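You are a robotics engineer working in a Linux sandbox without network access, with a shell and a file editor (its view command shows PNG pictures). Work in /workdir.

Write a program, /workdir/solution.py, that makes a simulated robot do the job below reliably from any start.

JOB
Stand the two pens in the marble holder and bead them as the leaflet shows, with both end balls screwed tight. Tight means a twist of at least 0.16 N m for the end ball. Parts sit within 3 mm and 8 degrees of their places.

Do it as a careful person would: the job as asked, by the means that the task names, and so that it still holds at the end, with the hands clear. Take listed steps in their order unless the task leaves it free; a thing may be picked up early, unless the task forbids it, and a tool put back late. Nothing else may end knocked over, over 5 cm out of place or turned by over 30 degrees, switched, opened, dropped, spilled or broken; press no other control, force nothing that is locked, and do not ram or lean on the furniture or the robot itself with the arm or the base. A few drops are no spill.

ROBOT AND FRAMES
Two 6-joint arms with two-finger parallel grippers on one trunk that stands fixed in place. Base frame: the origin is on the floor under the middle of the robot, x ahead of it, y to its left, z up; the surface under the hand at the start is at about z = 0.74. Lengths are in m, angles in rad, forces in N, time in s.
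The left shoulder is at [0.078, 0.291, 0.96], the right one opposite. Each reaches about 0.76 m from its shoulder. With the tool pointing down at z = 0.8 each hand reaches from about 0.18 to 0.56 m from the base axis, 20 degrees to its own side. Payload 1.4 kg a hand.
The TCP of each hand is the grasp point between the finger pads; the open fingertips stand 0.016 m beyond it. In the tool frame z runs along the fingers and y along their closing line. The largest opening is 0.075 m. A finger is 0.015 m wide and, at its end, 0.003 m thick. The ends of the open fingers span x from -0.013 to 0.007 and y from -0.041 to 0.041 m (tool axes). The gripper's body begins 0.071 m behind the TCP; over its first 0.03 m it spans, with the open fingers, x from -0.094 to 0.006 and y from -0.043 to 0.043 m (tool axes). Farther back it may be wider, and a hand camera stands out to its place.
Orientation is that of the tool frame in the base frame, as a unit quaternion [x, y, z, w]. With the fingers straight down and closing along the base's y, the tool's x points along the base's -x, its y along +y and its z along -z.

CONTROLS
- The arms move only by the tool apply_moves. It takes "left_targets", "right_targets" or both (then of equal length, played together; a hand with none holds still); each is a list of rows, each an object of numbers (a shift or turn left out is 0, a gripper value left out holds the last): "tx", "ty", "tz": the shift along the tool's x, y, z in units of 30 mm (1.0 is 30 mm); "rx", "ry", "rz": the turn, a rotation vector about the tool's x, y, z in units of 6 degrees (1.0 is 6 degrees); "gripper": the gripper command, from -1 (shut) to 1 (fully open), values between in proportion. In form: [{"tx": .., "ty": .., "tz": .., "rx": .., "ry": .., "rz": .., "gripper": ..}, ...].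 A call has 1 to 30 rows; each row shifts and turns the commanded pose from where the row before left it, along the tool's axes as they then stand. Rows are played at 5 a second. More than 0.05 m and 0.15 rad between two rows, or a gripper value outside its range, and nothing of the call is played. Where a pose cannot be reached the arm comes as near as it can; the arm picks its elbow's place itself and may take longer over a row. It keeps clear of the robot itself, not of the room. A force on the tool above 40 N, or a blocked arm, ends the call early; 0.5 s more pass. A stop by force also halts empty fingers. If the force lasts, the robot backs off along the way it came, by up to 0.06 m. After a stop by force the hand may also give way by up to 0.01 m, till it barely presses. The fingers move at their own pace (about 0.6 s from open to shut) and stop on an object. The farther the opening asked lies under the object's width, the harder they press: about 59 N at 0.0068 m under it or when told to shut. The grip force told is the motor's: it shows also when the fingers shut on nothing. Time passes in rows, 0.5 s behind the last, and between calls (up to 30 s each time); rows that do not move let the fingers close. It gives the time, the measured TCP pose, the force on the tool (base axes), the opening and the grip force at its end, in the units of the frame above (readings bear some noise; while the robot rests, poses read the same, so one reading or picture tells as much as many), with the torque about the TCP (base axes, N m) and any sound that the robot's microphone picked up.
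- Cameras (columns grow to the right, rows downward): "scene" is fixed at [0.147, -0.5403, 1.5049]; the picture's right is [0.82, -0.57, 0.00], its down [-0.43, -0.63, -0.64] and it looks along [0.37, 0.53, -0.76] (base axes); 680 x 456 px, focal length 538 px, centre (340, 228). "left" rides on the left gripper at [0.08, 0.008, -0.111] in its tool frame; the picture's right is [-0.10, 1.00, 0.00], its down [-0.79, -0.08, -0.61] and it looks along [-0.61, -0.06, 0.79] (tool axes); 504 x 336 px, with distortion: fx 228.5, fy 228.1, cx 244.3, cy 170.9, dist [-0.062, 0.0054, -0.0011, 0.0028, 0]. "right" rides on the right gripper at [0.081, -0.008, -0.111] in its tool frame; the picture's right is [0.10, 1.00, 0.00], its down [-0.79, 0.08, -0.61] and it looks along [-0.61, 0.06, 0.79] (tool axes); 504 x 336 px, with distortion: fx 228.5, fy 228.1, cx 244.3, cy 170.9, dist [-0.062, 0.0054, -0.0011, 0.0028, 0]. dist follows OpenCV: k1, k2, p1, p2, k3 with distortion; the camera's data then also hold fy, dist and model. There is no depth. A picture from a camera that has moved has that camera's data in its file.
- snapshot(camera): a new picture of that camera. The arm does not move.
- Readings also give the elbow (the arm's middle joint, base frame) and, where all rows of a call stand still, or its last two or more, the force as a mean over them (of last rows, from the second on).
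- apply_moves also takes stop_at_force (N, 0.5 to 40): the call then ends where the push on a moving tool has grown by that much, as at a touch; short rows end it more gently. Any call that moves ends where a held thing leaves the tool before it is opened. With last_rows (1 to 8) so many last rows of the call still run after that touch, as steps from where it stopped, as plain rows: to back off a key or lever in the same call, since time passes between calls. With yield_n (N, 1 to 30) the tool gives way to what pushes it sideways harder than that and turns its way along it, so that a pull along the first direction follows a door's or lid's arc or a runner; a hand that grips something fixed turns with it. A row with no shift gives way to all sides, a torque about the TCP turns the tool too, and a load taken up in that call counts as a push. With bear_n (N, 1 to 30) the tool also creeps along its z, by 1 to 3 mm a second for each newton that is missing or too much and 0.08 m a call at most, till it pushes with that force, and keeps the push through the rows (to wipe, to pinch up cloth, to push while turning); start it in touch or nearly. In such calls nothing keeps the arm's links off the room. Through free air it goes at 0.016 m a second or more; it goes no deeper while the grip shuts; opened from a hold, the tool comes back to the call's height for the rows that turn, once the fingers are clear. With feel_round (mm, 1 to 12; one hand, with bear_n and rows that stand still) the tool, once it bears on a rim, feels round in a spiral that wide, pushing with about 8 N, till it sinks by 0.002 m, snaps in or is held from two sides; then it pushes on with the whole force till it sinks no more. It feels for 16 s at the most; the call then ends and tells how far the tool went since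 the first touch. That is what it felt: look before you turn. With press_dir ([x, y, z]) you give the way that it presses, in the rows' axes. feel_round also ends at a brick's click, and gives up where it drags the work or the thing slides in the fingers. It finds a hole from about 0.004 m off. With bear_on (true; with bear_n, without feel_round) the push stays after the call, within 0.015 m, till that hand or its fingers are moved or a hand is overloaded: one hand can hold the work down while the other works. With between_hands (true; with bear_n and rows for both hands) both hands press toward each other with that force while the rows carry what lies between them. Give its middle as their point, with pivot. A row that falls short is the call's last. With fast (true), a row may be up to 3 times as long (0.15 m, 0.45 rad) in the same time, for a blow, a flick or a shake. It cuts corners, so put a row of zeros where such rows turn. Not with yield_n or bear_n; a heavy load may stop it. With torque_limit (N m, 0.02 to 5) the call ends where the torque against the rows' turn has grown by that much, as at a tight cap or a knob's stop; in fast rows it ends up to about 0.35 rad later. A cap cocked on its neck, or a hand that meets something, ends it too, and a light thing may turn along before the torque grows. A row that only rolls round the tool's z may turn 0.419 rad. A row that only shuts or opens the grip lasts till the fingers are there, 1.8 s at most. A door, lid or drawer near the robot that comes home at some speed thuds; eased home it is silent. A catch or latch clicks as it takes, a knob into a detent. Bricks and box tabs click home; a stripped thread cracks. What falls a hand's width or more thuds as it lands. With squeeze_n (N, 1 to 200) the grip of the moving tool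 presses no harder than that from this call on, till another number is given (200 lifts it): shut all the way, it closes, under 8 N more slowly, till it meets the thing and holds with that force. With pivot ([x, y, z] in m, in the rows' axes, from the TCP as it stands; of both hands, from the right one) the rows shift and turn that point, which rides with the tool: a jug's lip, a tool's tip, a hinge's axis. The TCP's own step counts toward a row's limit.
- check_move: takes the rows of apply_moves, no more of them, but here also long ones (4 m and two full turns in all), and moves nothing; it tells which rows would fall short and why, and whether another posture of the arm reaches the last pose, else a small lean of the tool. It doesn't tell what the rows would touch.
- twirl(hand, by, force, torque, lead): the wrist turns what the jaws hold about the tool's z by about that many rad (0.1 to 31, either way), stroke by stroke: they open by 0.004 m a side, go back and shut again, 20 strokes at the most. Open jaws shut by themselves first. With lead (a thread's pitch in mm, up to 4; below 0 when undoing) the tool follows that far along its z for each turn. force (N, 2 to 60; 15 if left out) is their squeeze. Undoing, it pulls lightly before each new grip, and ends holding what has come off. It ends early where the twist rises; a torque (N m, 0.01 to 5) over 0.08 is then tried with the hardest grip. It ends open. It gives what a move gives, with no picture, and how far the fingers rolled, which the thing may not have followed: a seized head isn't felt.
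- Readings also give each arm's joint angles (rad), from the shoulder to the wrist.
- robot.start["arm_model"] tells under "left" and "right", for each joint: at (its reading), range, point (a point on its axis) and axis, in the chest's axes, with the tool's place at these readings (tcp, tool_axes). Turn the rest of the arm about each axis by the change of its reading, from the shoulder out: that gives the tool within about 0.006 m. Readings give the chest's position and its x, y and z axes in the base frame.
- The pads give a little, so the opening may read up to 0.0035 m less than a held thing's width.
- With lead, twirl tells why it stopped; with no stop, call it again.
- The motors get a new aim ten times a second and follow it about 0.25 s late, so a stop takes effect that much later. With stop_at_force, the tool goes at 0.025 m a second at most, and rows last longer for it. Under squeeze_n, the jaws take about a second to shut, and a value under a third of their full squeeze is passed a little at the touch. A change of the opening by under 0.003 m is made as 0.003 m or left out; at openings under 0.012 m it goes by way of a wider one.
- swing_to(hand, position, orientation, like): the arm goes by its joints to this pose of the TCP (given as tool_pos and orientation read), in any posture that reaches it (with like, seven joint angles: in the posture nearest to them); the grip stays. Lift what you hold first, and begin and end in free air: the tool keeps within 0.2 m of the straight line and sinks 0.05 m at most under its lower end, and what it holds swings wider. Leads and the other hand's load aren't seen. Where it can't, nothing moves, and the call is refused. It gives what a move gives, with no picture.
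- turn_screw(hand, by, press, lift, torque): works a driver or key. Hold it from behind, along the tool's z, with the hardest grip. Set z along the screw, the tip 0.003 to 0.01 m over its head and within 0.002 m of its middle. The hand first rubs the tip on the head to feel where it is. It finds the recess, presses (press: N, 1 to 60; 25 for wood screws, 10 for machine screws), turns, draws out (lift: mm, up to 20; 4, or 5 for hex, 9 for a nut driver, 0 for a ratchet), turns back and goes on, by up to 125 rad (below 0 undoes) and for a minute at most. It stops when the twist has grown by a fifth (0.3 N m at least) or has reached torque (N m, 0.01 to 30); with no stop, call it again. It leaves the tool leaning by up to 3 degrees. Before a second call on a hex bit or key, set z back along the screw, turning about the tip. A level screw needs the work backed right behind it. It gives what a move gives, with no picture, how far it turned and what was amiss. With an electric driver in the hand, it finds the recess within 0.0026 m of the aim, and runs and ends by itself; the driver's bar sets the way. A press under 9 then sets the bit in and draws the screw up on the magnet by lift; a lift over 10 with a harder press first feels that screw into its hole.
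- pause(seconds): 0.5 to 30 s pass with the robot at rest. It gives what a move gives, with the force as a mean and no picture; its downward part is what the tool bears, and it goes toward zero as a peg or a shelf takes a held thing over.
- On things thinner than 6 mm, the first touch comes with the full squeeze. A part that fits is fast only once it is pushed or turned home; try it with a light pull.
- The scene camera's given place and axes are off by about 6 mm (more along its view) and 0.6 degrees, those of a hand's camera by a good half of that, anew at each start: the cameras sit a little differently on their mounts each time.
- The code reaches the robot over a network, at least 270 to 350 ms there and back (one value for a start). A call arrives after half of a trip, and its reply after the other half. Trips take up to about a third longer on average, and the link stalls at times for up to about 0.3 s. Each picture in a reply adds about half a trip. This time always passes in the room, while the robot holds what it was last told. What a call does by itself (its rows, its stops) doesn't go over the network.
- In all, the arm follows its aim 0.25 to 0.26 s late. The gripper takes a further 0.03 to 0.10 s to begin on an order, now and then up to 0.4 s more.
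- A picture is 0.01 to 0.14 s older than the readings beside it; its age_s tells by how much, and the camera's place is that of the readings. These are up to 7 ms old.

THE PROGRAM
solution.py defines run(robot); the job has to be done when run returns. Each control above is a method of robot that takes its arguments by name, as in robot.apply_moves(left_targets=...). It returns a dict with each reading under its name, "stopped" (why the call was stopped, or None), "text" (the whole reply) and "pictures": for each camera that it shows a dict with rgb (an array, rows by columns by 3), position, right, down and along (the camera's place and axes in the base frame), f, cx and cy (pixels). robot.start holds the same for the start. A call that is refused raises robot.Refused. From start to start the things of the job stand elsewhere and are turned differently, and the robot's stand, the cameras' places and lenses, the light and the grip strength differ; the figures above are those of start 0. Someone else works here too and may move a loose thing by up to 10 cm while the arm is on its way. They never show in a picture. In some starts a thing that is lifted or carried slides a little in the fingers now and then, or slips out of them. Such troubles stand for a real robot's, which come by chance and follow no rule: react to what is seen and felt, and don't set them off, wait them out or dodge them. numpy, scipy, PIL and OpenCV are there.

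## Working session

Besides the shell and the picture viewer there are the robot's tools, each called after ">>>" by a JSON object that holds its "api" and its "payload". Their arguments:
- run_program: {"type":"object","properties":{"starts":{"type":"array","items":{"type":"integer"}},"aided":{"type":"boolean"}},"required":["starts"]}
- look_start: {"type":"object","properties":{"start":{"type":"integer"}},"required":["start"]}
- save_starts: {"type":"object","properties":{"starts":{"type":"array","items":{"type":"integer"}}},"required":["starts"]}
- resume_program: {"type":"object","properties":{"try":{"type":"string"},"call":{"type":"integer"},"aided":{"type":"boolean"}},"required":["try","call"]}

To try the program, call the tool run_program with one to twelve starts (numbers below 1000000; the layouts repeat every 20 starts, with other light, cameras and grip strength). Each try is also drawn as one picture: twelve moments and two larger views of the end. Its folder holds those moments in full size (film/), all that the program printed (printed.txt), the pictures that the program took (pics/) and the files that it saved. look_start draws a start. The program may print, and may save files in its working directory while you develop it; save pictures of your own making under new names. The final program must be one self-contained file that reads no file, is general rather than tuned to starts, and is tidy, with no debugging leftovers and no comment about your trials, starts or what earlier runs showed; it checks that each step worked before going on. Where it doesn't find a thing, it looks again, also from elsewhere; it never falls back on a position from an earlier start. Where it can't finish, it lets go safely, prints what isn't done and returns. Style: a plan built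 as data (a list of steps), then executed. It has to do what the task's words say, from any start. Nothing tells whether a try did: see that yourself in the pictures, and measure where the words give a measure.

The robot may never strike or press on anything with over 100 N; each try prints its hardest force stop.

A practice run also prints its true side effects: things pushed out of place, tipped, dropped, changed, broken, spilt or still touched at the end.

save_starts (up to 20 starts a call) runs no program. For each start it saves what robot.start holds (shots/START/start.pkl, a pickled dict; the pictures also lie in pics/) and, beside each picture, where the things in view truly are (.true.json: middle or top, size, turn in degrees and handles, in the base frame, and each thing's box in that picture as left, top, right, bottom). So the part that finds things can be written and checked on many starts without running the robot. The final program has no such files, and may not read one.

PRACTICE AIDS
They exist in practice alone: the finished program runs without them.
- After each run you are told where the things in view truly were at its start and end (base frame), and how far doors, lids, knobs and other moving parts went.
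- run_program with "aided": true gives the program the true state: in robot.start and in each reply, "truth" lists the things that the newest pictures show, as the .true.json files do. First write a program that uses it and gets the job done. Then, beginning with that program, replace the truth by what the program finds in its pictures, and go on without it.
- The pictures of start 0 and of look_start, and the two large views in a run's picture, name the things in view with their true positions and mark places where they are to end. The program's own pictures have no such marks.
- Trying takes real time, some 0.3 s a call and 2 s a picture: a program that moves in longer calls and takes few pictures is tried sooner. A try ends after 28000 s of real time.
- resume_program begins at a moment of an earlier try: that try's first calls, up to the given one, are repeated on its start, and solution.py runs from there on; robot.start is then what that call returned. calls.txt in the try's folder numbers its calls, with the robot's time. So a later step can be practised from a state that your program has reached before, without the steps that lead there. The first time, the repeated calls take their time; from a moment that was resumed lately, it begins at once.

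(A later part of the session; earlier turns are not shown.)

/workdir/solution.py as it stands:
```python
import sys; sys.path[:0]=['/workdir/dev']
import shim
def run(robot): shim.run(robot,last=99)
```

```bash
cd /workdir; wc -l src/*.py; cat dev/go.sh; cat src/p1*.py src/p2*.py
```

```text
   483 src/p1_core.py
   183 src/p2a_view.py
   128 src/p2b_maps.py
    97 src/p3_calib.py
   579 src/p4_scene.py
   372 src/p5_plan.py
   210 src/p6_look.py
   421 src/p7_hands.py
   197 src/p8_job.py
  2670 total
#!/bin/bash
# builds the program; go.sh [arguments for shim.run]
cd /workdir/dev; python3 -c "import build; build.module()" || exit 1
cat > /workdir/solution.py <<F
import sys; sys.path[:0]=['/workdir/dev']
import shim
def run(robot): shim.run(robot,$1)
F
"""Stand two pens in the marble holder, bead them as the leaflet shows and screw on the end balls.

The arms' readings are several degrees off, so the program first surveys the table with both hand
cameras and fits the arms' errors and the places of the parts to those pictures. It then works
through PLAN. Every step looks again before it acts, checks its result and is repeated if need be.
"""
from contextlib import contextmanager, suppress
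from dataclasses import dataclass, field, replace
from functools import cached_property
from typing import Callable, NamedTuple

import cv2
import numpy as np
from scipy.optimize import linear_sum_assignment
from scipy.spatial.transform import Rotation

cv2.setNumThreads(1)


class Trouble(Exception):
    """A step could not be done, or did not have the effect that it should have."""


class OutOfReach(Trouble):
    """An arm fell short of a pose."""


# ----------------------------------------------------------------------------------------------
# Geometry
# ----------------------------------------------------------------------------------------------

TABLE = 0.74
UP = np.array([0.0, 0.0, 1.0])


def dot(a, b):
    return np.einsum("...i,...i", a, b)


def norm(v):
    return np.sqrt(dot(v, v))


def unit(v):
    return v / np.maximum(norm(v), 1e-12)[..., None]


def largest(v):
    return np.maximum(np.maximum(v[..., 0], v[..., 1]), v[..., 2])


def level(angle):
    """The horizontal unit vector with this heading."""
    return np.stack([np.cos(angle), np.sin(angle), np.zeros_like(angle)], -1)


def heading_of(v):
    return np.arctan2(v[..., 1], v[..., 0])


def turn(vector):
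    """Rotation matrices from rotation vectors."""
    vector = np.asarray(vector, float)
    return Rotation.from_rotvec(vector.reshape(-1, 3)).as_matrix().reshape(vector.shape + (3,))


def turn_vector(matrix):
    return Rotation.from_matrix(matrix).as_rotvec()


def attitude(heading, pitch, roll=0.0):
    """Tool axes (columns), from radians. All zero is fingers down; pitch tips them ahead."""
    heading, pitch, roll = (np.asarray(a, float)[..., None]
                            for a in np.broadcast_arrays(heading, pitch, roll))
    ahead = level(heading[..., 0])
    left = np.cross(UP, ahead)
    side = np.cos(roll) * left + np.sin(roll) * UP
    down = np.sin(roll) * left - np.cos(roll) * UP
    z = np.cos(pitch) * down + np.sin(pitch) * ahead
    return np.stack([np.cross(side, z), side, z], -1)


def frame_along(z):
    """Some axes (columns) whose third one is z."""
    x = unit(np.cross(z, [1.0, 0.0, 0.0] if abs(z[2]) > 0.7 else UP))
    return np.stack([x, np.cross(z, x), z], -1)


def grid(*values):
    """All combinations of the given values, as one flat array for each argument."""
    return [a.ravel() for a in np.meshgrid(*values, indexing="ij")]


def degrees_from(first, last, step):
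    return np.radians(np.arange(first, last + 1e-6, step))


@dataclass(eq=False)
class Box:
    """An obstacle: a box with rounded edges, which makes it a ball or a rod if it is thin."""
    middle: np.ndarray
    half: tuple
    axes: np.ndarray = field(default_factory=lambda: np.eye(3))
    radius: float = 0.0

    def distance(self, points):
        beyond = np.abs((points - self.middle) @ self.axes) - self.half
        return norm(np.maximum(beyond, 0)) + np.minimum(largest(beyond), 0) - self.radius

    def hides(self, eye, points):
        """Whether the box lies between the eye and the points."""
        start, way = (eye - self.middle) @ self.axes, (points - eye) @ self.axes + 1e-9
        half = np.copysign(np.add(self.half, self.radius), way)
        enter, leave = largest((-half - start) / way), -largest((start - half) / way)
        return (enter < leave) & (enter < 1) & (leave > 0)


# ----------------------------------------------------------------------------------------------
# Arms
# ----------------------------------------------------------------------------------------------

SHOULDER_OUT, UPPER_ARM, FOREARM, FOREARM_BEND, WRIST = 0.02, 0.26407, 0.25226, 0.24004, 0.074
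TCP_FROM_WRIST = np.array([0.04403, 0.0, 0.16636])
JOINTS = [0, 1, 3, 4, 5, 6]
MID_POSTURE = np.array([0.5, 0.2, 1.8, 0.9, 1.57, 0.0])
FULLY_OPEN = 0.075
ROBOT_STAND = Box(np.array([-0.1, 0.0, 0.81]), (0.258, 0.6, 0.048))

# The hand as balls in the tool frame: x, z and radius for a finger; x, y, z and radius for the rest.
FINGER_BALLS = np.array([
    [0.003, 0.014, 0.002], [-0.005, 0.014, 0.002],
    [0.002, 0.005, 0.003], [-0.005, 0.005, 0.003], [-0.012, 0.005, 0.003],
    [0.001, -0.006, 0.004], [-0.010, -0.006, 0.004], [-0.020, -0.006, 0.004],
    [0.000, -0.018, 0.005], [-0.015, -0.018, 0.005], [-0.029, -0.018, 0.005],
    [-0.003, -0.034, 0.009], [-0.022, -0.034, 0.008], [-0.042, -0.036, 0.007],
    [-0.008, -0.056, 0.014], [-0.035, -0.056, 0.013], [-0.060, -0.052, 0.011],
    [-0.084, -0.056, 0.010]])
PALM_BALLS = np.array(
    [[x, y, -0.086, 0.019] for x in (-0.011, -0.044, -0.077) for y in (-0.026, 0.0, 0.026)]
    + [[-0.044, 0, -0.125, 0.036], [-0.044, 0, -0.166, 0.042],
       [0.022, 0, -0.112, 0.010], [0.052, 0, -0.116, 0.012], [0.083, 0, -0.122, 0.017]])
LINK_RADIUS = 0.047

# What the readings leave out, as slices of an arm's error vector, and how large each part may be.
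# The joints' errors are their six offsets, then their sags under load, then their gains.
JOINT_ERRORS = slice(0, 18)
BASE_TURN, BASE_SHIFT, LENS_TURN, LENS_SHIFT = (slice(i, i + 3) for i in (18, 21, 24, 27))
ERROR_SPREAD = np.r_[[0.02] * 3, [0.05] * 3, [0.003] * 3, [0.015] * 3, [0.012] * 6,
                     [0.015] * 3, [0.008] * 3, [0.005] * 3, [0.0005] * 3]


class Arm:
    """One arm: its kinematics, the errors of its readings and its present state.

    Joint vectors are always as read. Poses are true ones unless their name says 'read'.
    """

    def __init__(self, name, start):
        self.name = name
        self.side = 1 if name == "right" else -1
        self.base = np.array([0.06, -0.3 * self.side, 0.96])
        self.low, self.high = np.array(start["arm_model"][name]["range"])[JOINTS].T
        self.error = np.zeros(len(ERROR_SPREAD))
        self.expected_error = np.zeros(len(ERROR_SPREAD))
        self.table_tone = np.zeros(3, np.float32)
        self.load = np.zeros((0, 4))
        self.mounts = []
        self.read(start)
        self.aim = self.q.copy()
        self.note_mount(start["pictures"][name])

    def read(self, reply):
        """Take over the readings of a reply."""
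        axes = self.chain(np.array(reply[f"{self.name}_joint angles"])[JOINTS])[1]
        self.q = self.solve(np.array(reply[f"{self.name}_tool_pos"]), axes)[0]
        self.width = reply[f"{self.name}_gripper_width"]
        self.squeeze = reply[f"{self.name}_grasp_force"]
        note(setattr(self, "force", np.array(reply[f"{self.name}_wrist_force"])), setattr(self, "torque", np.array(reply[f"{self.name}_wrist_torque"])))

    def note_mount(self, picture):
        """Average where the pictures' data put the camera in the tool frame."""
        point, axes = self.chain(self.q)[:2]
        lens = np.stack([picture[key] for key in ("right", "down", "along")], -1)
        self.mounts.append(np.r_[axes.T @ (picture["position"] - point), turn_vector(axes.T @ lens)])
        mean = np.mean(self.mounts, 0)
        self.mount_read = mean[:3], turn(mean[3:])

    def chain(self, q):
        """Forward kinematics: the TCP, the tool's axes, and each joint's point and axis."""
        q = np.asarray(q, float)
        out = level(self.side * q[..., 0])
        across = np.cross(UP, out)

        def link(angle):
            return np.sin(angle)[..., None] * out + np.cos(angle)[..., None] * UP

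        tilt = q[..., 1:4].sum(-1)
        shoulder = self.base + SHOULDER_OUT * out
        elbow = shoulder + UPPER_ARM * link(q[..., 1])
        knuckle = elbow + FOREARM * link(q[..., 1] + q[..., 2] - FOREARM_BEND)
        wrist = knuckle + WRIST * link(tilt)
        swing, spin = self.side * (np.pi / 2 - q[..., 4:5]), self.side * q[..., 5:6]
        hinge = link(tilt + np.pi / 2)
        z = np.cos(swing) * link(tilt) + np.sin(swing) * across
        x = np.cos(spin) * hinge + np.sin(spin) * np.cross(z, hinge)
        axes = np.stack([x, np.cross(z, x), z], -1)
        points = np.stack([self.base + 0 * out, shoulder, elbow, knuckle, wrist, wrist], -2)
        pivots = np.stack([self.side * UP + 0 * out, across, across, across,
                           self.side * hinge, self.side * z], -2)
        return wrist + axes @ TCP_FROM_WRIST, axes, points, pivots

    def solve(self, point, axes):
        """Inverse kinematics: the joints, and how far (rad) they stay from their limits."""
        wrist = point - axes @ TCP_FROM_WRIST - self.base
        bearing = heading_of(wrist)
        out = level(bearing)
        x, y, z = np.moveaxis(np.broadcast_to(axes, wrist.shape + (3,)), -1, 0)
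        tilt = np.arctan2(dot(z, out), z[..., 2]) % (2 * np.pi)
        far = norm(wrist[..., :2]) - SHOULDER_OUT - WRIST * np.sin(tilt)
        high = wrist[..., 2] - WRIST * np.cos(tilt)
        cosine = (far**2 + high**2 - UPPER_ARM**2 - FOREARM**2) / (2 * UPPER_ARM * FOREARM)
        bend = np.arccos(np.clip(cosine, -1, 1))
        lift = np.arctan2(far, high) - np.arctan2(FOREARM * np.sin(bend),
                                                  UPPER_ARM + FOREARM * np.cos(bend))
        hinge = np.cos(tilt)[..., None] * out - np.sin(tilt)[..., None] * UP
        swing = np.arcsin(np.clip(dot(z, np.cross(UP, out)), -1, 1))
        q = np.stack([self.side * bearing, lift, bend + FOREARM_BEND,
                      tilt - lift - bend - FOREARM_BEND, np.pi / 2 - self.side * swing,
                      self.side * np.arctan2(-dot(y, hinge), dot(x, hinge))], -1)
        slack = np.minimum(np.minimum(q - self.low, self.high - q).min(-1), bend - 0.25)
        return q, np.minimum(slack, 1.3 - np.abs(swing))

    def error_terms(self, q):
        """What the offset, the sag and the gain of each joint are multiplied by."""
        tcp, _, points, pivots = self.chain(q)
        shoulder, elbow, knuckle, wrist = (points[..., i, :] for i in (1, 2, 3, 4))
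        masses = [((shoulder + elbow) / 2, 1.4, 2), ((elbow + knuckle) / 2, 1.0, 3),
                  ((knuckle + wrist) / 2, 0.45, 4), (wrist, 0.4, 5), (0.6 * wrist + 0.4 * tcp, 0.7, 6)]
        weight = sum(-9.81 * mass * (np.arange(6) < carried_by)
                     * np.cross(pivots, middle[..., None, :] - points)[..., 2]
                     for middle, mass, carried_by in masses)
        return np.stack([np.ones_like(weight), weight, q - MID_POSTURE], -2)

    def joint_error(self, q):
        return (self.error_terms(q) * self.error[JOINT_ERRORS].reshape(3, 6)).sum(-2)

    def true_chain(self, q):
        """Like chain, but where the arm truly is at these readings."""
        tcp, axes, points, pivots = self.chain(q + self.joint_error(q))
        skew, base = turn(self.error[BASE_TURN]), self.base + self.error[BASE_SHIFT]
        return ((tcp - self.base) @ skew.T + base, skew @ axes,
                (points - self.base) @ skew.T + base, pivots @ skew.T)

    def pose(self, q=None):
        return self.true_chain(self.q if q is None else q)[:2]

    def joints_for(self, point, axes):
        """The readings that put the tool at a true pose, and their distance from the limits."""
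        skew = turn(self.error[BASE_TURN])
        true, slack = self.solve((point - self.base - self.error[BASE_SHIFT]) @ skew + self.base,
                                 skew.T @ axes)
        q = true - self.joint_error(true - self.joint_error(true))
        room = np.minimum(np.minimum(q - self.low, self.high - q).min(-1),
                          q[..., 2] - FOREARM_BEND - 0.25)
        return q, np.minimum(room, slack + 0.1)

    def mount(self):
        """The camera's true place and axes in the tool frame."""
        point, axes = self.mount_read
        skew = turn(self.error[LENS_TURN])
        return skew @ point + self.error[LENS_SHIFT], skew @ axes

    def camera(self, q):
        tcp, axes = self.pose(q)
        point, lens = self.mount()
        return tcp + axes @ point, axes @ lens

    def sight(self, q, rays, points):
        """By how much (rad) the rays of pictures taken at q miss these points, and how that
        changes with the points and with the arm's errors."""
        tcp, axes, joints, pivots = self.true_chain(q)
        shift, lens = self.mount()
        reach = points - tcp - axes @ shift
        first = unit(np.cross(rays, [0.0, 1.0, 0.0]))
        across = np.stack([first, np.cross(rays, first)], -2) @ np.swapaxes(axes @ lens, -1, -2)
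        by_point = across / norm(reach)[:, None, None]
        by_joint = np.cross(pivots, points[:, None] - joints)[:, None] * self.error_terms(q)[..., None]
        fixed, tool = np.broadcast_to(np.eye(3), axes.shape), np.swapaxes(axes, -1, -2)
        moves = np.concatenate([by_joint.reshape(len(points), -1, 3),
                                np.cross(fixed, (points - self.base)[:, None]), fixed,
                                np.cross(tool, (points - tcp)[:, None]), tool], 1)
        return dot(by_point, reach[:, None]), by_point, -by_point @ np.swapaxes(moves, -1, -2)

    def hand_balls(self, width):
        """The hand and its load as rows of x, y, z (tool frame) and radius."""
        x, z, radius = FINGER_BALLS.T
        fingers = [np.stack([x, sign * (width / 2 + radius), z, radius], -1) for sign in (-1, 1)]
        return np.vstack(fingers + [PALM_BALLS, self.load])

    def balls(self, chain, width):
        """Middles and radii of balls that fill the hand and the forearm, hand first."""
        tcp, axes, points, _ = chain
        hand = self.hand_balls(width)
        share = np.linspace(0, 1, 5)[:, None]
        forearm = points[..., 3:4, :] * (1 - share) + points[..., 2:3, :] * share
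        middles = tcp[..., None, :] + hand[:, :3] @ np.swapaxes(axes, -1, -2)
        return np.concatenate([middles, forearm], -2), np.r_[hand[:, 3], [LINK_RADIUS] * 5]

    def self_clearance(self, q, width, other, other_q=None, other_width=None):
        """Room (m) to the stand, to the own upper arm and to the other arm.

        The robot itself goes by the readings, so the hands' bodies also keep apart as read.
        """
        chain = self.chain(q)
        middles, radii = self.balls(chain, width)
        room = (ROBOT_STAND.distance(middles) - radii).min(-1) - 0.005
        hand, shoulder = middles[..., :-5, :], chain[2][..., 1:2, :]
< truncated lines 336-508 >
...ne in the picture.
FINGER_CORNERS = np.array([[0.006, 0.003, 0.016], [0.006, 0, 0.016], [-0.007, 0, 0.016],
                           [0.006, 0.027, -0.052], [0.006, 0.027, -0.08], [0.006, 0, -0.08],
                           [-0.03, 0, -0.02], [-0.09, 0, -0.06]])
PALM_CORNERS = np.array([[0.006, y, z] for y in (-0.05, 0.05) for z in (-0.06, -0.11)])
FINGER_OUTLINE = np.array([[5.2, 23.6, -49.0], [5.2, 8.4, -11.3], [5.2, 3.8, 15.0], [5.2, 2.6, 16.6],
                           [-4.5, 0, 14.5], [-15.2, 0, 0.7], [-36.2, 0, -31.3]]) / 1000

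PIXEL = 1 / 228

# Log colours to redness, blueness and lightness. Lightness counts less, as shadows change it.
TO_TONE = np.array([[1, -1, 0], [0, -1, 1], [0.12, 0.16, 0.07]], np.float32)
BLACK_LEVEL, SHADE_PIVOT = np.float32(16), 850
SHADE_POWERS = np.geomspace(6, 0.6, 24)[:, None]**[0.94, 1.0, 1.06]


def climb(score, start, steps, rounds=5, first=2):
    """The best point of a vectorised score, and its value, searched on ever finer grids."""
    best, steps = np.array(start, float), np.array(steps, float)
    for reach in [first] + [2 if len(steps) < 4 else 1] * rounds:
        options = best + np.stack(grid(*[np.arange(-reach, reach + 1)] * len(steps)), -1) * steps
        values = np.concatenate([score(part) for part in np.array_split(options, len(options) // 300 + 1)])
        best, steps = options[np.argmax(values)], steps * (0.4 if len(steps) < 4 else 0.65)
    return best, values.max()


def circle(count):
    return level(np.arange(count) * 2 * np.pi / count)


def pick_pixels(image, pixels):
    """The image's values at these pixel positions; zero outside it."""
    flat = np.zeros(((pixels.size // 2048 + 1) * 1024, 2), np.float32)
    flat[:pixels.size // 2] = pixels.reshape(-1, 2)
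    values = cv2.remap(image, flat.reshape(-1, 1024, 2), None, cv2.INTER_LINEAR)
    values = values.reshape((-1,) + image.shape[2:])[:pixels.size // 2]
    return values.reshape(pixels.shape[:-1] + image.shape[2:])


class View:
    """A picture from a hand camera, with the readings at which it was taken."""

    def __init__(self, arm, other, picture):
        self.arm, self.q, self.width = arm, arm.q.copy(), arm.width
        middles, radii = other.balls(other.true_chain(other.q), other.width)
        load = np.arange(len(other.load)) + 2 * len(FINGER_BALLS) + len(PALM_BALLS)
        self.other_arm = np.delete(middles, load, 0), np.delete(radii, load)
        self.rgb = np.ascontiguousarray(picture["rgb"], np.uint8)
        self.focal = np.array([picture["f"], picture["fy"]], np.float32)
        self.middle = np.array([picture["cx"], picture["cy"]], np.float32)
        self.distortion = [float(k) for k in picture["dist"]]
        self.place()

    def place(self):
        self.eye, self.axes = self.arm.camera(self.q)

    def pixels(self, local):
        """Pixel positions of points given in the camera's own frame."""
        x, y, z = np.moveaxis(local.astype(np.float32), -1, 0)
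        behind = z < 0.3 * (np.abs(x) + np.abs(y))
        z = np.where(behind, np.float32(1), z)
        x, y = np.where(behind, np.float32(3), x / z), y / z
        k1, k2, p1, p2, k3 = self.distortion
        r2 = x * x + y * y
        scale = 1 + r2 * (k1 + r2 * (k2 + r2 * k3)) + 2 * (p1 * y + p2 * x)
        return np.stack([x * scale + p2 * r2, y * scale + p1 * r2], -1) * self.focal + self.middle

    def project(self, points):
        return self.pixels((points - self.eye) @ self.axes)

    def ray_to(self, points):
        return unit((points - self.eye) @ self.axes)

    @cached_property
    def open_area(self):
        """1 where the own hand leaves the picture free, else 0."""
        point, lens = self.arm.mount()
        area = np.ones(self.rgb.shape[:2], np.uint8)
        finger = FINGER_CORNERS + [0, self.width / 2, 0]
        for corners in (finger, finger * [1, -1, 1], PALM_CORNERS):
            outline = self.pixels((corners - point) @ lens).round().astype(np.int32)
            cv2.fillConvexPoly(area, cv2.convexHull(outline), 0)
        return cv2.erode(area, np.ones((3, 3), np.uint8), borderValue=0)

    @cached_property
    def clear_area(self):
        """Like open_area, but also without the other arm."""
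        area = self.open_area.copy()
        middles, radii = self.other_arm
        rims = middles[:, None] + 1.2 * radii[:, None, None] * (circle(8) @ self.axes.T)
        for rim in rims[(((rims - self.eye) @ self.axes)[..., 2] > 0.4 * norm(rims - self.eye)).all(-1)]:
            cv2.fillConvexPoly(area, cv2.convexHull(self.project(rim).round().astype(np.int32)), 0)
        return area

    def shows(self, points, screens=()):
        """Which points are in the picture and hidden neither by an arm nor by one of the boxes."""
        seen = np.array(pick_pixels(self.clear_area, self.project(points)) > 0)
        for box in screens:
            seen[seen.copy()] = ~box.hides(self.eye, points[seen])
        return seen

    def tones(self, blur):
        """The picture in tones, counted from that of the table."""
        return cv2.GaussianBlur(self.tone_of(self.rgb), (0, 0), blur)

    def tone_of(self, colours):
        return np.log(colours + BLACK_LEVEL) @ TO_TONE.T - self.arm.table_tone

    def shades(self, tone):
        """The tones that a thing of this tone takes on, from deep shade to glaring light."""
        colour = np.maximum(np.exp(np.linalg.solve(TO_TONE, tone + self.arm.table_tone)) - BLACK_LEVEL, 1)
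        return self.tone_of(SHADE_PIVOT * (colour / SHADE_PIVOT)**SHADE_POWERS)

    @cached_property
    def sharp(self):
        return self.tones(0.6)

    def forget(self):
        """Drop the picture itself; the readings stay for the calibration."""
        for name in ("rgb", "open_area", "clear_area", "sharp"):
            self.__dict__.pop(name, None)


def fit_mount(views):
    """How far the camera sits from its given place, told by the outline of the open fingers."""
    view = views[0]
    point, lens = view.arm.mount_read
    share = np.linspace(0.05, 0.95, 10)[:, None]
    edges, outward = [], []
    for side in (1, -1):
        corners = (FINGER_OUTLINE + [0, view.width / 2, 0]) * [1, side, 1] - point
        for a, b in zip(corners, corners[1:]):
            along = unit(view.pixels(b @ lens) - view.pixels(a @ lens))
            edges += list(a + share * (b - a))
            outward += [side * along[::-1] * [-1, 1]] * len(share)
    backdrop = np.percentile([v.rgb.mean(-1) for v in views], 70, axis=0).astype(np.float32)
    shift = np.zeros(3)
    for blur, step, reach in ((3.0, 0.002, 7), (1.0, 0.0005, 3)):
        slope = np.dstack(np.gradient(cv2.GaussianBlur(backdrop, (0, 0), blur))[::-1])
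        shift = climb(lambda shifts: dot(pick_pixels(slope, view.pixels((edges - shifts[:, None]) @ lens)),
                                         outward).mean(-1), shift, [step] * 3, 3, reach)[0]
    return shift


def edge_score(view, points, normals, gap=1.0, weights=1.0, paired=False):
    """How sharply the tone changes across an outline, given as points and normals in space.

    If its two halves are paired as the sides of something long, the weaker side counts for both.
    """
    rays = points - view.eye
    across = normals - rays * (dot(normals, rays) / dot(rays, rays))[..., None]
    across = unit(across) * (norm(rays) * PIXEL * gap)[..., None]
    inner, outer = (pick_pixels(view.sharp, view.project(points + way)) for way in (-across, across))
    step = norm(inner - outer)
    if paired:
        step = 0.2 * step + 0.8 * np.minimum(step, np.roll(step, step.shape[-1] // 2, -1))
    return (weights * step / (step + 0.2)).mean(-1)


def solid_outline(profile, axis, toward, count=32):
    """The outline of a small convex solid of revolution seen from a direction, about its middle."""
    ways = circle(count) @ frame_along(toward).T
    along = (axis @ ways.T)[..., None]
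    support = (along * profile[:, 0] + np.sqrt(np.maximum(1 - along**2, 0)) * profile[:, 1]).max(-1)
    reach = support[..., None, :] / np.maximum(ways @ ways.T, 1e-3)
    return reach.min(-1)[..., None] * ways, ways[reach.argmin(-1)]


def measure(view, middle, outline, search, weights=1.0):
    """Shift an outline across the line of sight to where it fits best. Gives that place and the fit."""
    points, normals = outline
    across = frame_along(unit(view.eye - middle))[:, :2].T
    step = 0.7 * PIXEL * norm(view.eye - middle)
    shift, fit = climb(lambda shifts: edge_score(
        view, middle + (shifts @ across)[:, None] + points, normals, weights=weights),
        [0, 0], [step, step], 2, int(search / step) + 1)
    return middle + shift @ across, fit


# ----------------------------------------------------------------------------------------------
# Maps of the table
# ----------------------------------------------------------------------------------------------

WORK_AREA = np.array([[0.10, -0.56], [0.80, 0.44]])
CELL = 0.002


def area_grid(height, area=WORK_AREA, spacing=CELL):
    """Points (rows along x, columns along y) that cover an area at one height."""
    x, y = np.meshgrid(*(np.arange(low, high, spacing) for low, high in area.T), indexing="ij")
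    return np.stack([x, y, np.full_like(x, height)], -1)


def table_tone(views):
    """The tone that the table has in one camera's pictures."""
    points = area_grid(TABLE, np.array([[0.22, -0.36], [0.48, 0.28]]), 0.01)
    return np.median(np.vstack([pick_pixels(view.tones(1.5), view.project(points))[view.shows(points)]
                                for view in views]), 0)


def tone_map(views, points, screens=()):
    """The median tone that the pictures show at the points; that of the table where none does."""
    layers = np.full((len(views),) + points.shape, np.nan, np.float32)
    for layer, view in zip(layers, views):
        seen = view.shows(points, screens) & (unit(view.eye - points)[..., 2] > 0.3)
        tones = pick_pixels(view.tones(0.8), view.project(points[seen]))
        wood = tones[norm(tones[:, :2]) < 0.07, 2]
        layer[seen] = tones - [0, 0, np.median(wood) if len(wood) > 500 else 0]
    middle = np.isfinite(layers).sum(0) // 2
    layers.sort(0)
    return np.nan_to_num(np.take_along_axis(layers, middle[None], 0)[0])


def likeness(tones, tone, spread):
    return np.exp(-0.5 * norm((tones - np.float32(tone)) / np.float32(spread))**2)


def matches(evidence, points, template, yaws, count=1):
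    """The best places, with yaw and score, for a template of weighted rectangles (x, y, half x, half y)."""
    reach = max(np.hypot(abs(x) + half_x, abs(y) + half_y) for _, x, y, half_x, half_y in template)
    steps = np.arange(-int(reach / CELL) - 1, int(reach / CELL) + 2) * CELL
    offsets = np.stack(np.meshgrid(steps, steps, [0], indexing="ij"), -1)[:, :, 0]
    scores, best_yaws = np.full(evidence.shape, -9, np.float32), np.zeros(evidence.shape)
    for yaw in yaws:
        local, kernel = (offsets @ turn(yaw * UP))[..., :2], 0
        for weight, *middle, half_x, half_y in template:
            cover = np.clip(([half_x, half_y] - np.abs(local - middle)) / CELL + 0.5, 0, 1).prod(-1)
            kernel = kernel + weight * cover / cover.sum()
        response = cv2.filter2D(np.float32(evidence), -1, np.float32(kernel), borderType=cv2.BORDER_CONSTANT)
        best_yaws[response > scores] = yaw
        scores = np.maximum(scores, response)
    found = scores == cv2.dilate(scores, np.ones((21, 21), np.uint8))
    order = np.argsort(-scores[found])[:count]
    return list(zip(points[found][order], best_yaws[found][order], scores[found][order]))


def patches(mask, points, least):
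    """The points of each connected patch of a mask that is larger than an area."""
    _, labels, sizes, _ = cv2.connectedComponentsWithStats(np.uint8(mask))
    return [np.float32(points[labels == label, :2])
            for label in 1 + np.flatnonzero(sizes[1:, cv2.CC_STAT_AREA] * CELL**2 > least)]


def smoothed(mask, operation, span):
    return cv2.morphologyEx(np.uint8(mask), operation, cv2.getStructuringElement(cv2.MORPH_ELLIPSE, (span, span)))


def frame_template(half_x, half_y, rim):
    """A template for a rectangle that differs from a rim round it."""
    return ([(1.0, 0, 0, half_x, half_y)]
            + [(-0.25, side * (half_x + rim), 0, rim, half_y) for side in (1, -1)]
            + [(-0.25, 0, side * (half_y + rim), half_x, rim) for side in (1, -1)])


def blob_map(view, points, screens=()):
    """For a grid of points: which are in sight, how much a ball of a bead's size there stands out
    from all round it, and its tone, with the lightness counted from that of its surroundings."""
    seen = (view.shows(points, screens) & (unit(view.eye - points)[..., 2] > 0.42)
            & (norm(view.eye - points) < 0.6))
    strength, tone = np.zeros(seen.shape, np.float32), np.zeros(points.shape, np.float32)
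    if not seen.any():
        return seen, strength, tone
    local = ((points[seen] - view.eye) @ view.axes).astype(np.float32)
    side = unit(np.cross(local, np.float32([0, 1, 0])))
    middle, tones = view.pixels(local), view.tones(0.9)
    right, below = (view.pixels(local + 0.001 * way) - middle for way in (side, unit(np.cross(local, side))))

    def ring(image, millimetres, count):
        return np.array([pick_pixels(image, middle + millimetres * (float(x) * right + float(y) * below))
                         for x, y, _ in circle(count)])

    inside, around = ring(tones, 5, 6), ring(tones, 13, 12)
    mean = inside.mean(0)
    strength[seen] = np.sort(norm(around - mean), 0)[:4].mean(0) - norm(inside - mean).mean(0)
    mean[:, 2] -= np.median(around[..., 2], 0)
    tone[seen] = mean
    seen[seen.copy()] = ring(view.clear_area, 10, 8).min(0) > 0
    return seen, strength * seen, tone


def peaks(image, least, span):
    """Where an image, smoothed, is above a level and the highest within a span of cells."""
    image = cv2.GaussianBlur(np.float32(image), (0, 0), 0.8)
    return (image == cv2.dilate(image, np.ones((span, span), np.uint8))) & (image > least)


def find_blobs(view):
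    """The rays, tones and strengths of the clear blobs in one picture."""
    points = area_grid(0.752)
    _, strength, tone = blob_map(view, points)
    found = peaks(strength, 0.11, 11)
    return view.ray_to(points[found]), tone[found], strength[found]


def shared_blobs(views, points, screens):
    """The places, tones and strengths of the blobs on which the pictures agree."""
    count, total, tones = 0, 0, 0
    for view in views:
        seen, strength, tone = blob_map(view, points, screens)
        weight = seen * np.minimum(1, 0.33 / norm(view.eye - points))**2
        count, total = count + weight, total + weight * strength
        tones = tones + (weight * (np.maximum(strength, 0) + 1e-4))[..., None] * np.dstack([tone, seen])
    strength = total / (count + 0.5)
    found = peaks(strength, 0.02, 11)
    return points[found], tones[found, :3] / (tones[found, 3:] + 1e-9), strength[found]
```

```bash
cd /workdir; sed -n 330,483p src/p1_core.py; sed -n 1,16p src/p2a_view.py
```

```text
        return room

    def clearance(self, q, width, obstacles):
        """Room (m) to the table and the obstacles, less a margin that grows away from the tips."""
        middles, radii = self.balls(self.true_chain(q), width)
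        reach = norm(self.hand_balls(0)[:, :3] - [0, 0, 0.014])
        radii = radii + np.r_[np.minimum(0.04 * reach, 0.006), [0.01] * 5]
        room = (middles[..., 2] - TABLE - radii).min(-1)
        flat, size = middles.reshape(-1, 3), np.tile(radii, room.size)
        gaps = np.full(len(flat), np.inf)
        for box in obstacles:
            extent = np.abs(box.axes) @ box.half + box.radius + 0.03
            near = np.flatnonzero(flat[:, 2] - size < box.middle[2] + extent[2])
            near = near[(np.abs(flat[near, :2] - box.middle[:2]) < extent[:2] + size[near, None]).all(-1)]
            gaps[near] = np.minimum(gaps[near], box.distance(flat[near]) - size[near])
        return np.minimum(np.minimum(room, 0.03), gaps.reshape(middles.shape[:-1]).min(-1))


# ----------------------------------------------------------------------------------------------
# Motion
# ----------------------------------------------------------------------------------------------

ROW_KEYS = ("tx", "ty", "tz", "rx", "ry", "rz")
ROW_UNITS = np.r_[[0.03] * 3, [np.radians(6)] * 3]
FAST, STEADY, SLOW, CREEP = 1.0, 0.6, 0.25, 0.05


class Motion:
    """Drives the arms along paths that are given in joint readings."""

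    def __init__(self, robot):
        self.robot = robot
        self.arms = [Arm(name, robot.start) for name in ("left", "right")]

    def other(self, arm):
        return self.arms[arm is self.arms[0]]

    def call(self, control, **arguments):
        try:
            reply = getattr(self.robot, control)(**arguments)
        except self.robot.Refused as refusal:
            raise Trouble(f"the robot refused {control}: {refusal}") from None
        for arm in self.arms if control not in ("snapshot", "check_move") else ():
            arm.read(reply)
        return reply

    @staticmethod
    def rows(arm, path, pace):
        """Rows that shift the arm's aim as the path runs, easing out at its end, and the last aim."""
        fine = np.vstack([np.linspace(a, b, int(np.abs(b - a).max() / 0.02) + 2)[:-1]
                          for a, b in zip(path, path[1:])] + [path[-1]])
        tcp, axes = arm.chain(fine)[:2]
        swing = norm(turn_vector(np.swapaxes(axes[:-1], 1, 2) @ axes[1:]))
        cost = np.max([norm(np.diff(tcp, axis=0)) / 0.036, swing / 0.115,
                       np.abs(np.diff(fine, axis=0)).max(1) / 0.15], 0) / pace
        spent = np.r_[0, np.cumsum(cost + 1e-9)]
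        brake = 0.25 * (spent[-1] > 1)
        marks = np.r_[np.linspace(0, spent[-1] - brake, int(spent[-1] - brake) + 2), [spent[-1]] * bool(brake)]
        aims = np.stack([np.interp(marks, spent, joint) for joint in fine.T], -1) + arm.aim - path[0]
        tcp, axes = arm.chain(aims)[:2]
        back = np.swapaxes(axes[:-1], 1, 2)
        steps = np.c_[dot(back, np.diff(tcp, axis=0)[:, None]), turn_vector(back @ axes[1:])] / ROW_UNITS
        return [dict(zip(ROW_KEYS, step)) for step in steps.tolist()], aims[-1]

    def can_follow(self, arm, path):
        """Ask the robot if it can follow a short path of joints."""
        rows = self.rows(arm, np.vstack([arm.q, path]), FAST)[0]
        return "fall short" not in self.call("check_move", **{f"{arm.name}_targets": rows[:30]})["text"]

    def follow(self, arm, path, pace=STEADY, start=None, **limits):
        """Move along a path of joints. Stop at a limit of force or torque, and tell if it did."""
        rows, arm.aim = self.rows(arm, np.vstack([arm.q if start is None else start, path]), pace)
        limits = {name: value for name, value in limits.items() if value}
        for first in range(0, len(rows), 30):
            reply = self.call("apply_moves", **{f"{arm.name}_targets": rows[first:first + 30]}, **limits)
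            short = "out of reach" in reply["text"]
            if reply["stopped"] or short:
                note("stopped", reply["stopped"])
                arm.aim = arm.q.copy()
                if short:
                    raise OutOfReach(f"the {arm.name} arm falls short")
                if not limits:
                    raise Trouble(f"the {arm.name} arm {reply['stopped']}")
                return True
        return False

    def slide(self, arm, point, axes=None, pace=SLOW, touch=None):
        """Move the tool along a straight line."""
        begin, old = arm.pose()
        swing = np.zeros(3) if axes is None else turn_vector(axes @ old.T)
        count = int(max(norm(point - begin) / 0.01, norm(swing) / 0.08)) + 1
        share = np.arange(1, count + 1)[:, None] / count
        path, slack = arm.joints_for(begin + share * (point - begin), turn(share * swing) @ old)
        if slack.min() < -0.05:
            raise OutOfReach(f"the {arm.name} arm cannot reach along the line")
        return self.follow(arm, path, pace, stop_at_force=touch)

    def settle(self, arm, point, tolerance=0.0005):
        """Nudge the tool till the readings put it at a point. Its height matters less."""
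        for _ in range(6):
            tcp = arm.pose()[0]
            if norm((point - tcp) * [1, 1, 0.5]) < tolerance:
                break
            self.slide(arm, tcp + (0.7 if norm(point - tcp) < 0.003 else 1) * (point - tcp))

    def grip(self, arm, width, squeeze=200):
        row = {"gripper": 2 * width / FULLY_OPEN - 1}
        self.call("apply_moves", **{f"{arm.name}_targets": [row]}, squeeze_n=squeeze)

    def room(self, arm, q, obstacles, width=None):
        width = arm.width if width is None else width
        return np.minimum(arm.clearance(q, width, obstacles),
                          arm.self_clearance(q, width, self.other(arm)))

    @staticmethod
    def retreats(arm, q):
        """Postures above and behind the given one, drawn in or out if the arm needs it."""
        point, axes = arm.pose(q)
        ways = np.array([[0.04, 0], [0.09, 0], [0.15, 0], [0, 0.07], [0.08, 0.1]]) @ [UP, -axes[:, 2]]
        inward = np.array([0, 0.03, -0.03, 0.06, 0.1])[:, None] * unit((arm.base - point) * [1, 1, 0])
        options, slack = arm.joints_for(point + ways[:, None] + inward, axes)
        return [row[np.argmax(able)] for row, able in zip(options, slack > 0.05) if able.any()] or [q]

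    def route(self, arm, goal, obstacles):
        """A path of joints to the goal that keeps well clear of everything, or the next best, or None."""
        ends = self.room(arm, np.array([arm.q, goal]), obstacles)
        chance, tight = np.random.default_rng(0), []
        first, last = self.retreats(arm, arm.q), self.retreats(arm, goal)
        vias = [[]] + [[q] for q in first + last] + [[a, b] for a in first for b in last]
        vias.sort(key=lambda via: norm(np.diff([arm.q] + via + [goal], axis=0)).sum())
        vias += [[chance.choice(first), np.clip((arm.q + goal) / 2 + chance.normal([0, -0.3, 0, 0, 0, 0], 0.3),
                                                arm.low + 0.3, arm.high - 0.3), chance.choice(last)]
                 for _ in range(40)]
        for via in vias:
            stops = [arm.q] + via + [goal]
            path = np.vstack([np.linspace(a, b, int(np.abs(b - a).max() / 0.025) + 2)[1:]
                              for a, b in zip(stops, stops[1:])])
            gone = np.cumsum(norm(np.diff(arm.chain(np.vstack([arm.q, path]))[0], axis=0)))
            wanted = np.minimum(ends[0] + 0.15 * gone, ends[1] + 0.15 * (gone[-1] - gone)) - 0.002
            room = self.room(arm, path, obstacles)
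            lack = (np.minimum(wanted, 0.013) - room).max()
            if lack <= 0:
                return path
            if (room > np.minimum(wanted - 0.002, 0.004)).all():
                tight.append((lack + 0.01 * gone[-1], path))
        return min(tight, key=lambda option: option[0], default=(0, None))[1]

    def travel(self, arm, goal, obstacles, pace=FAST):
        path = self.route(arm, goal, obstacles)
        if path is None:
            raise Trouble(f"the {arm.name} arm has no clear way")
        self.follow(arm, path, pace)




# ----------------------------------------------------------------------------------------------
# Pictures
# ----------------------------------------------------------------------------------------------

# In the tool frame, with y counted from the pad: a finger's corners, and its outline in the picture.
FINGER_CORNERS = np.array([[0.006, 0.003, 0.016], [0.006, 0, 0.016], [-0.007, 0, 0.016],
                           [0.006, 0.027, -0.052], [0.006, 0.027, -0.08], [0.006, 0, -0.08],
                           [-0.03, 0, -0.02], [-0.09, 0, -0.06]])
PALM_CORNERS = np.array([[0.006, y, z] for y in (-0.05, 0.05) for z in (-0.06, -0.11)])
FINGER_OUTLINE = np.array([[5.2, 23.6, -49.0], [5.2, 8.4, -11.3], [5.2, 3.8, 15.0], [5.2, 2.6, 16.6],
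                           [-4.5, 0, 14.5], [-15.2, 0, 0.7], [-36.2, 0, -31.3]]) / 1000

PIXEL = 1 / 228
```

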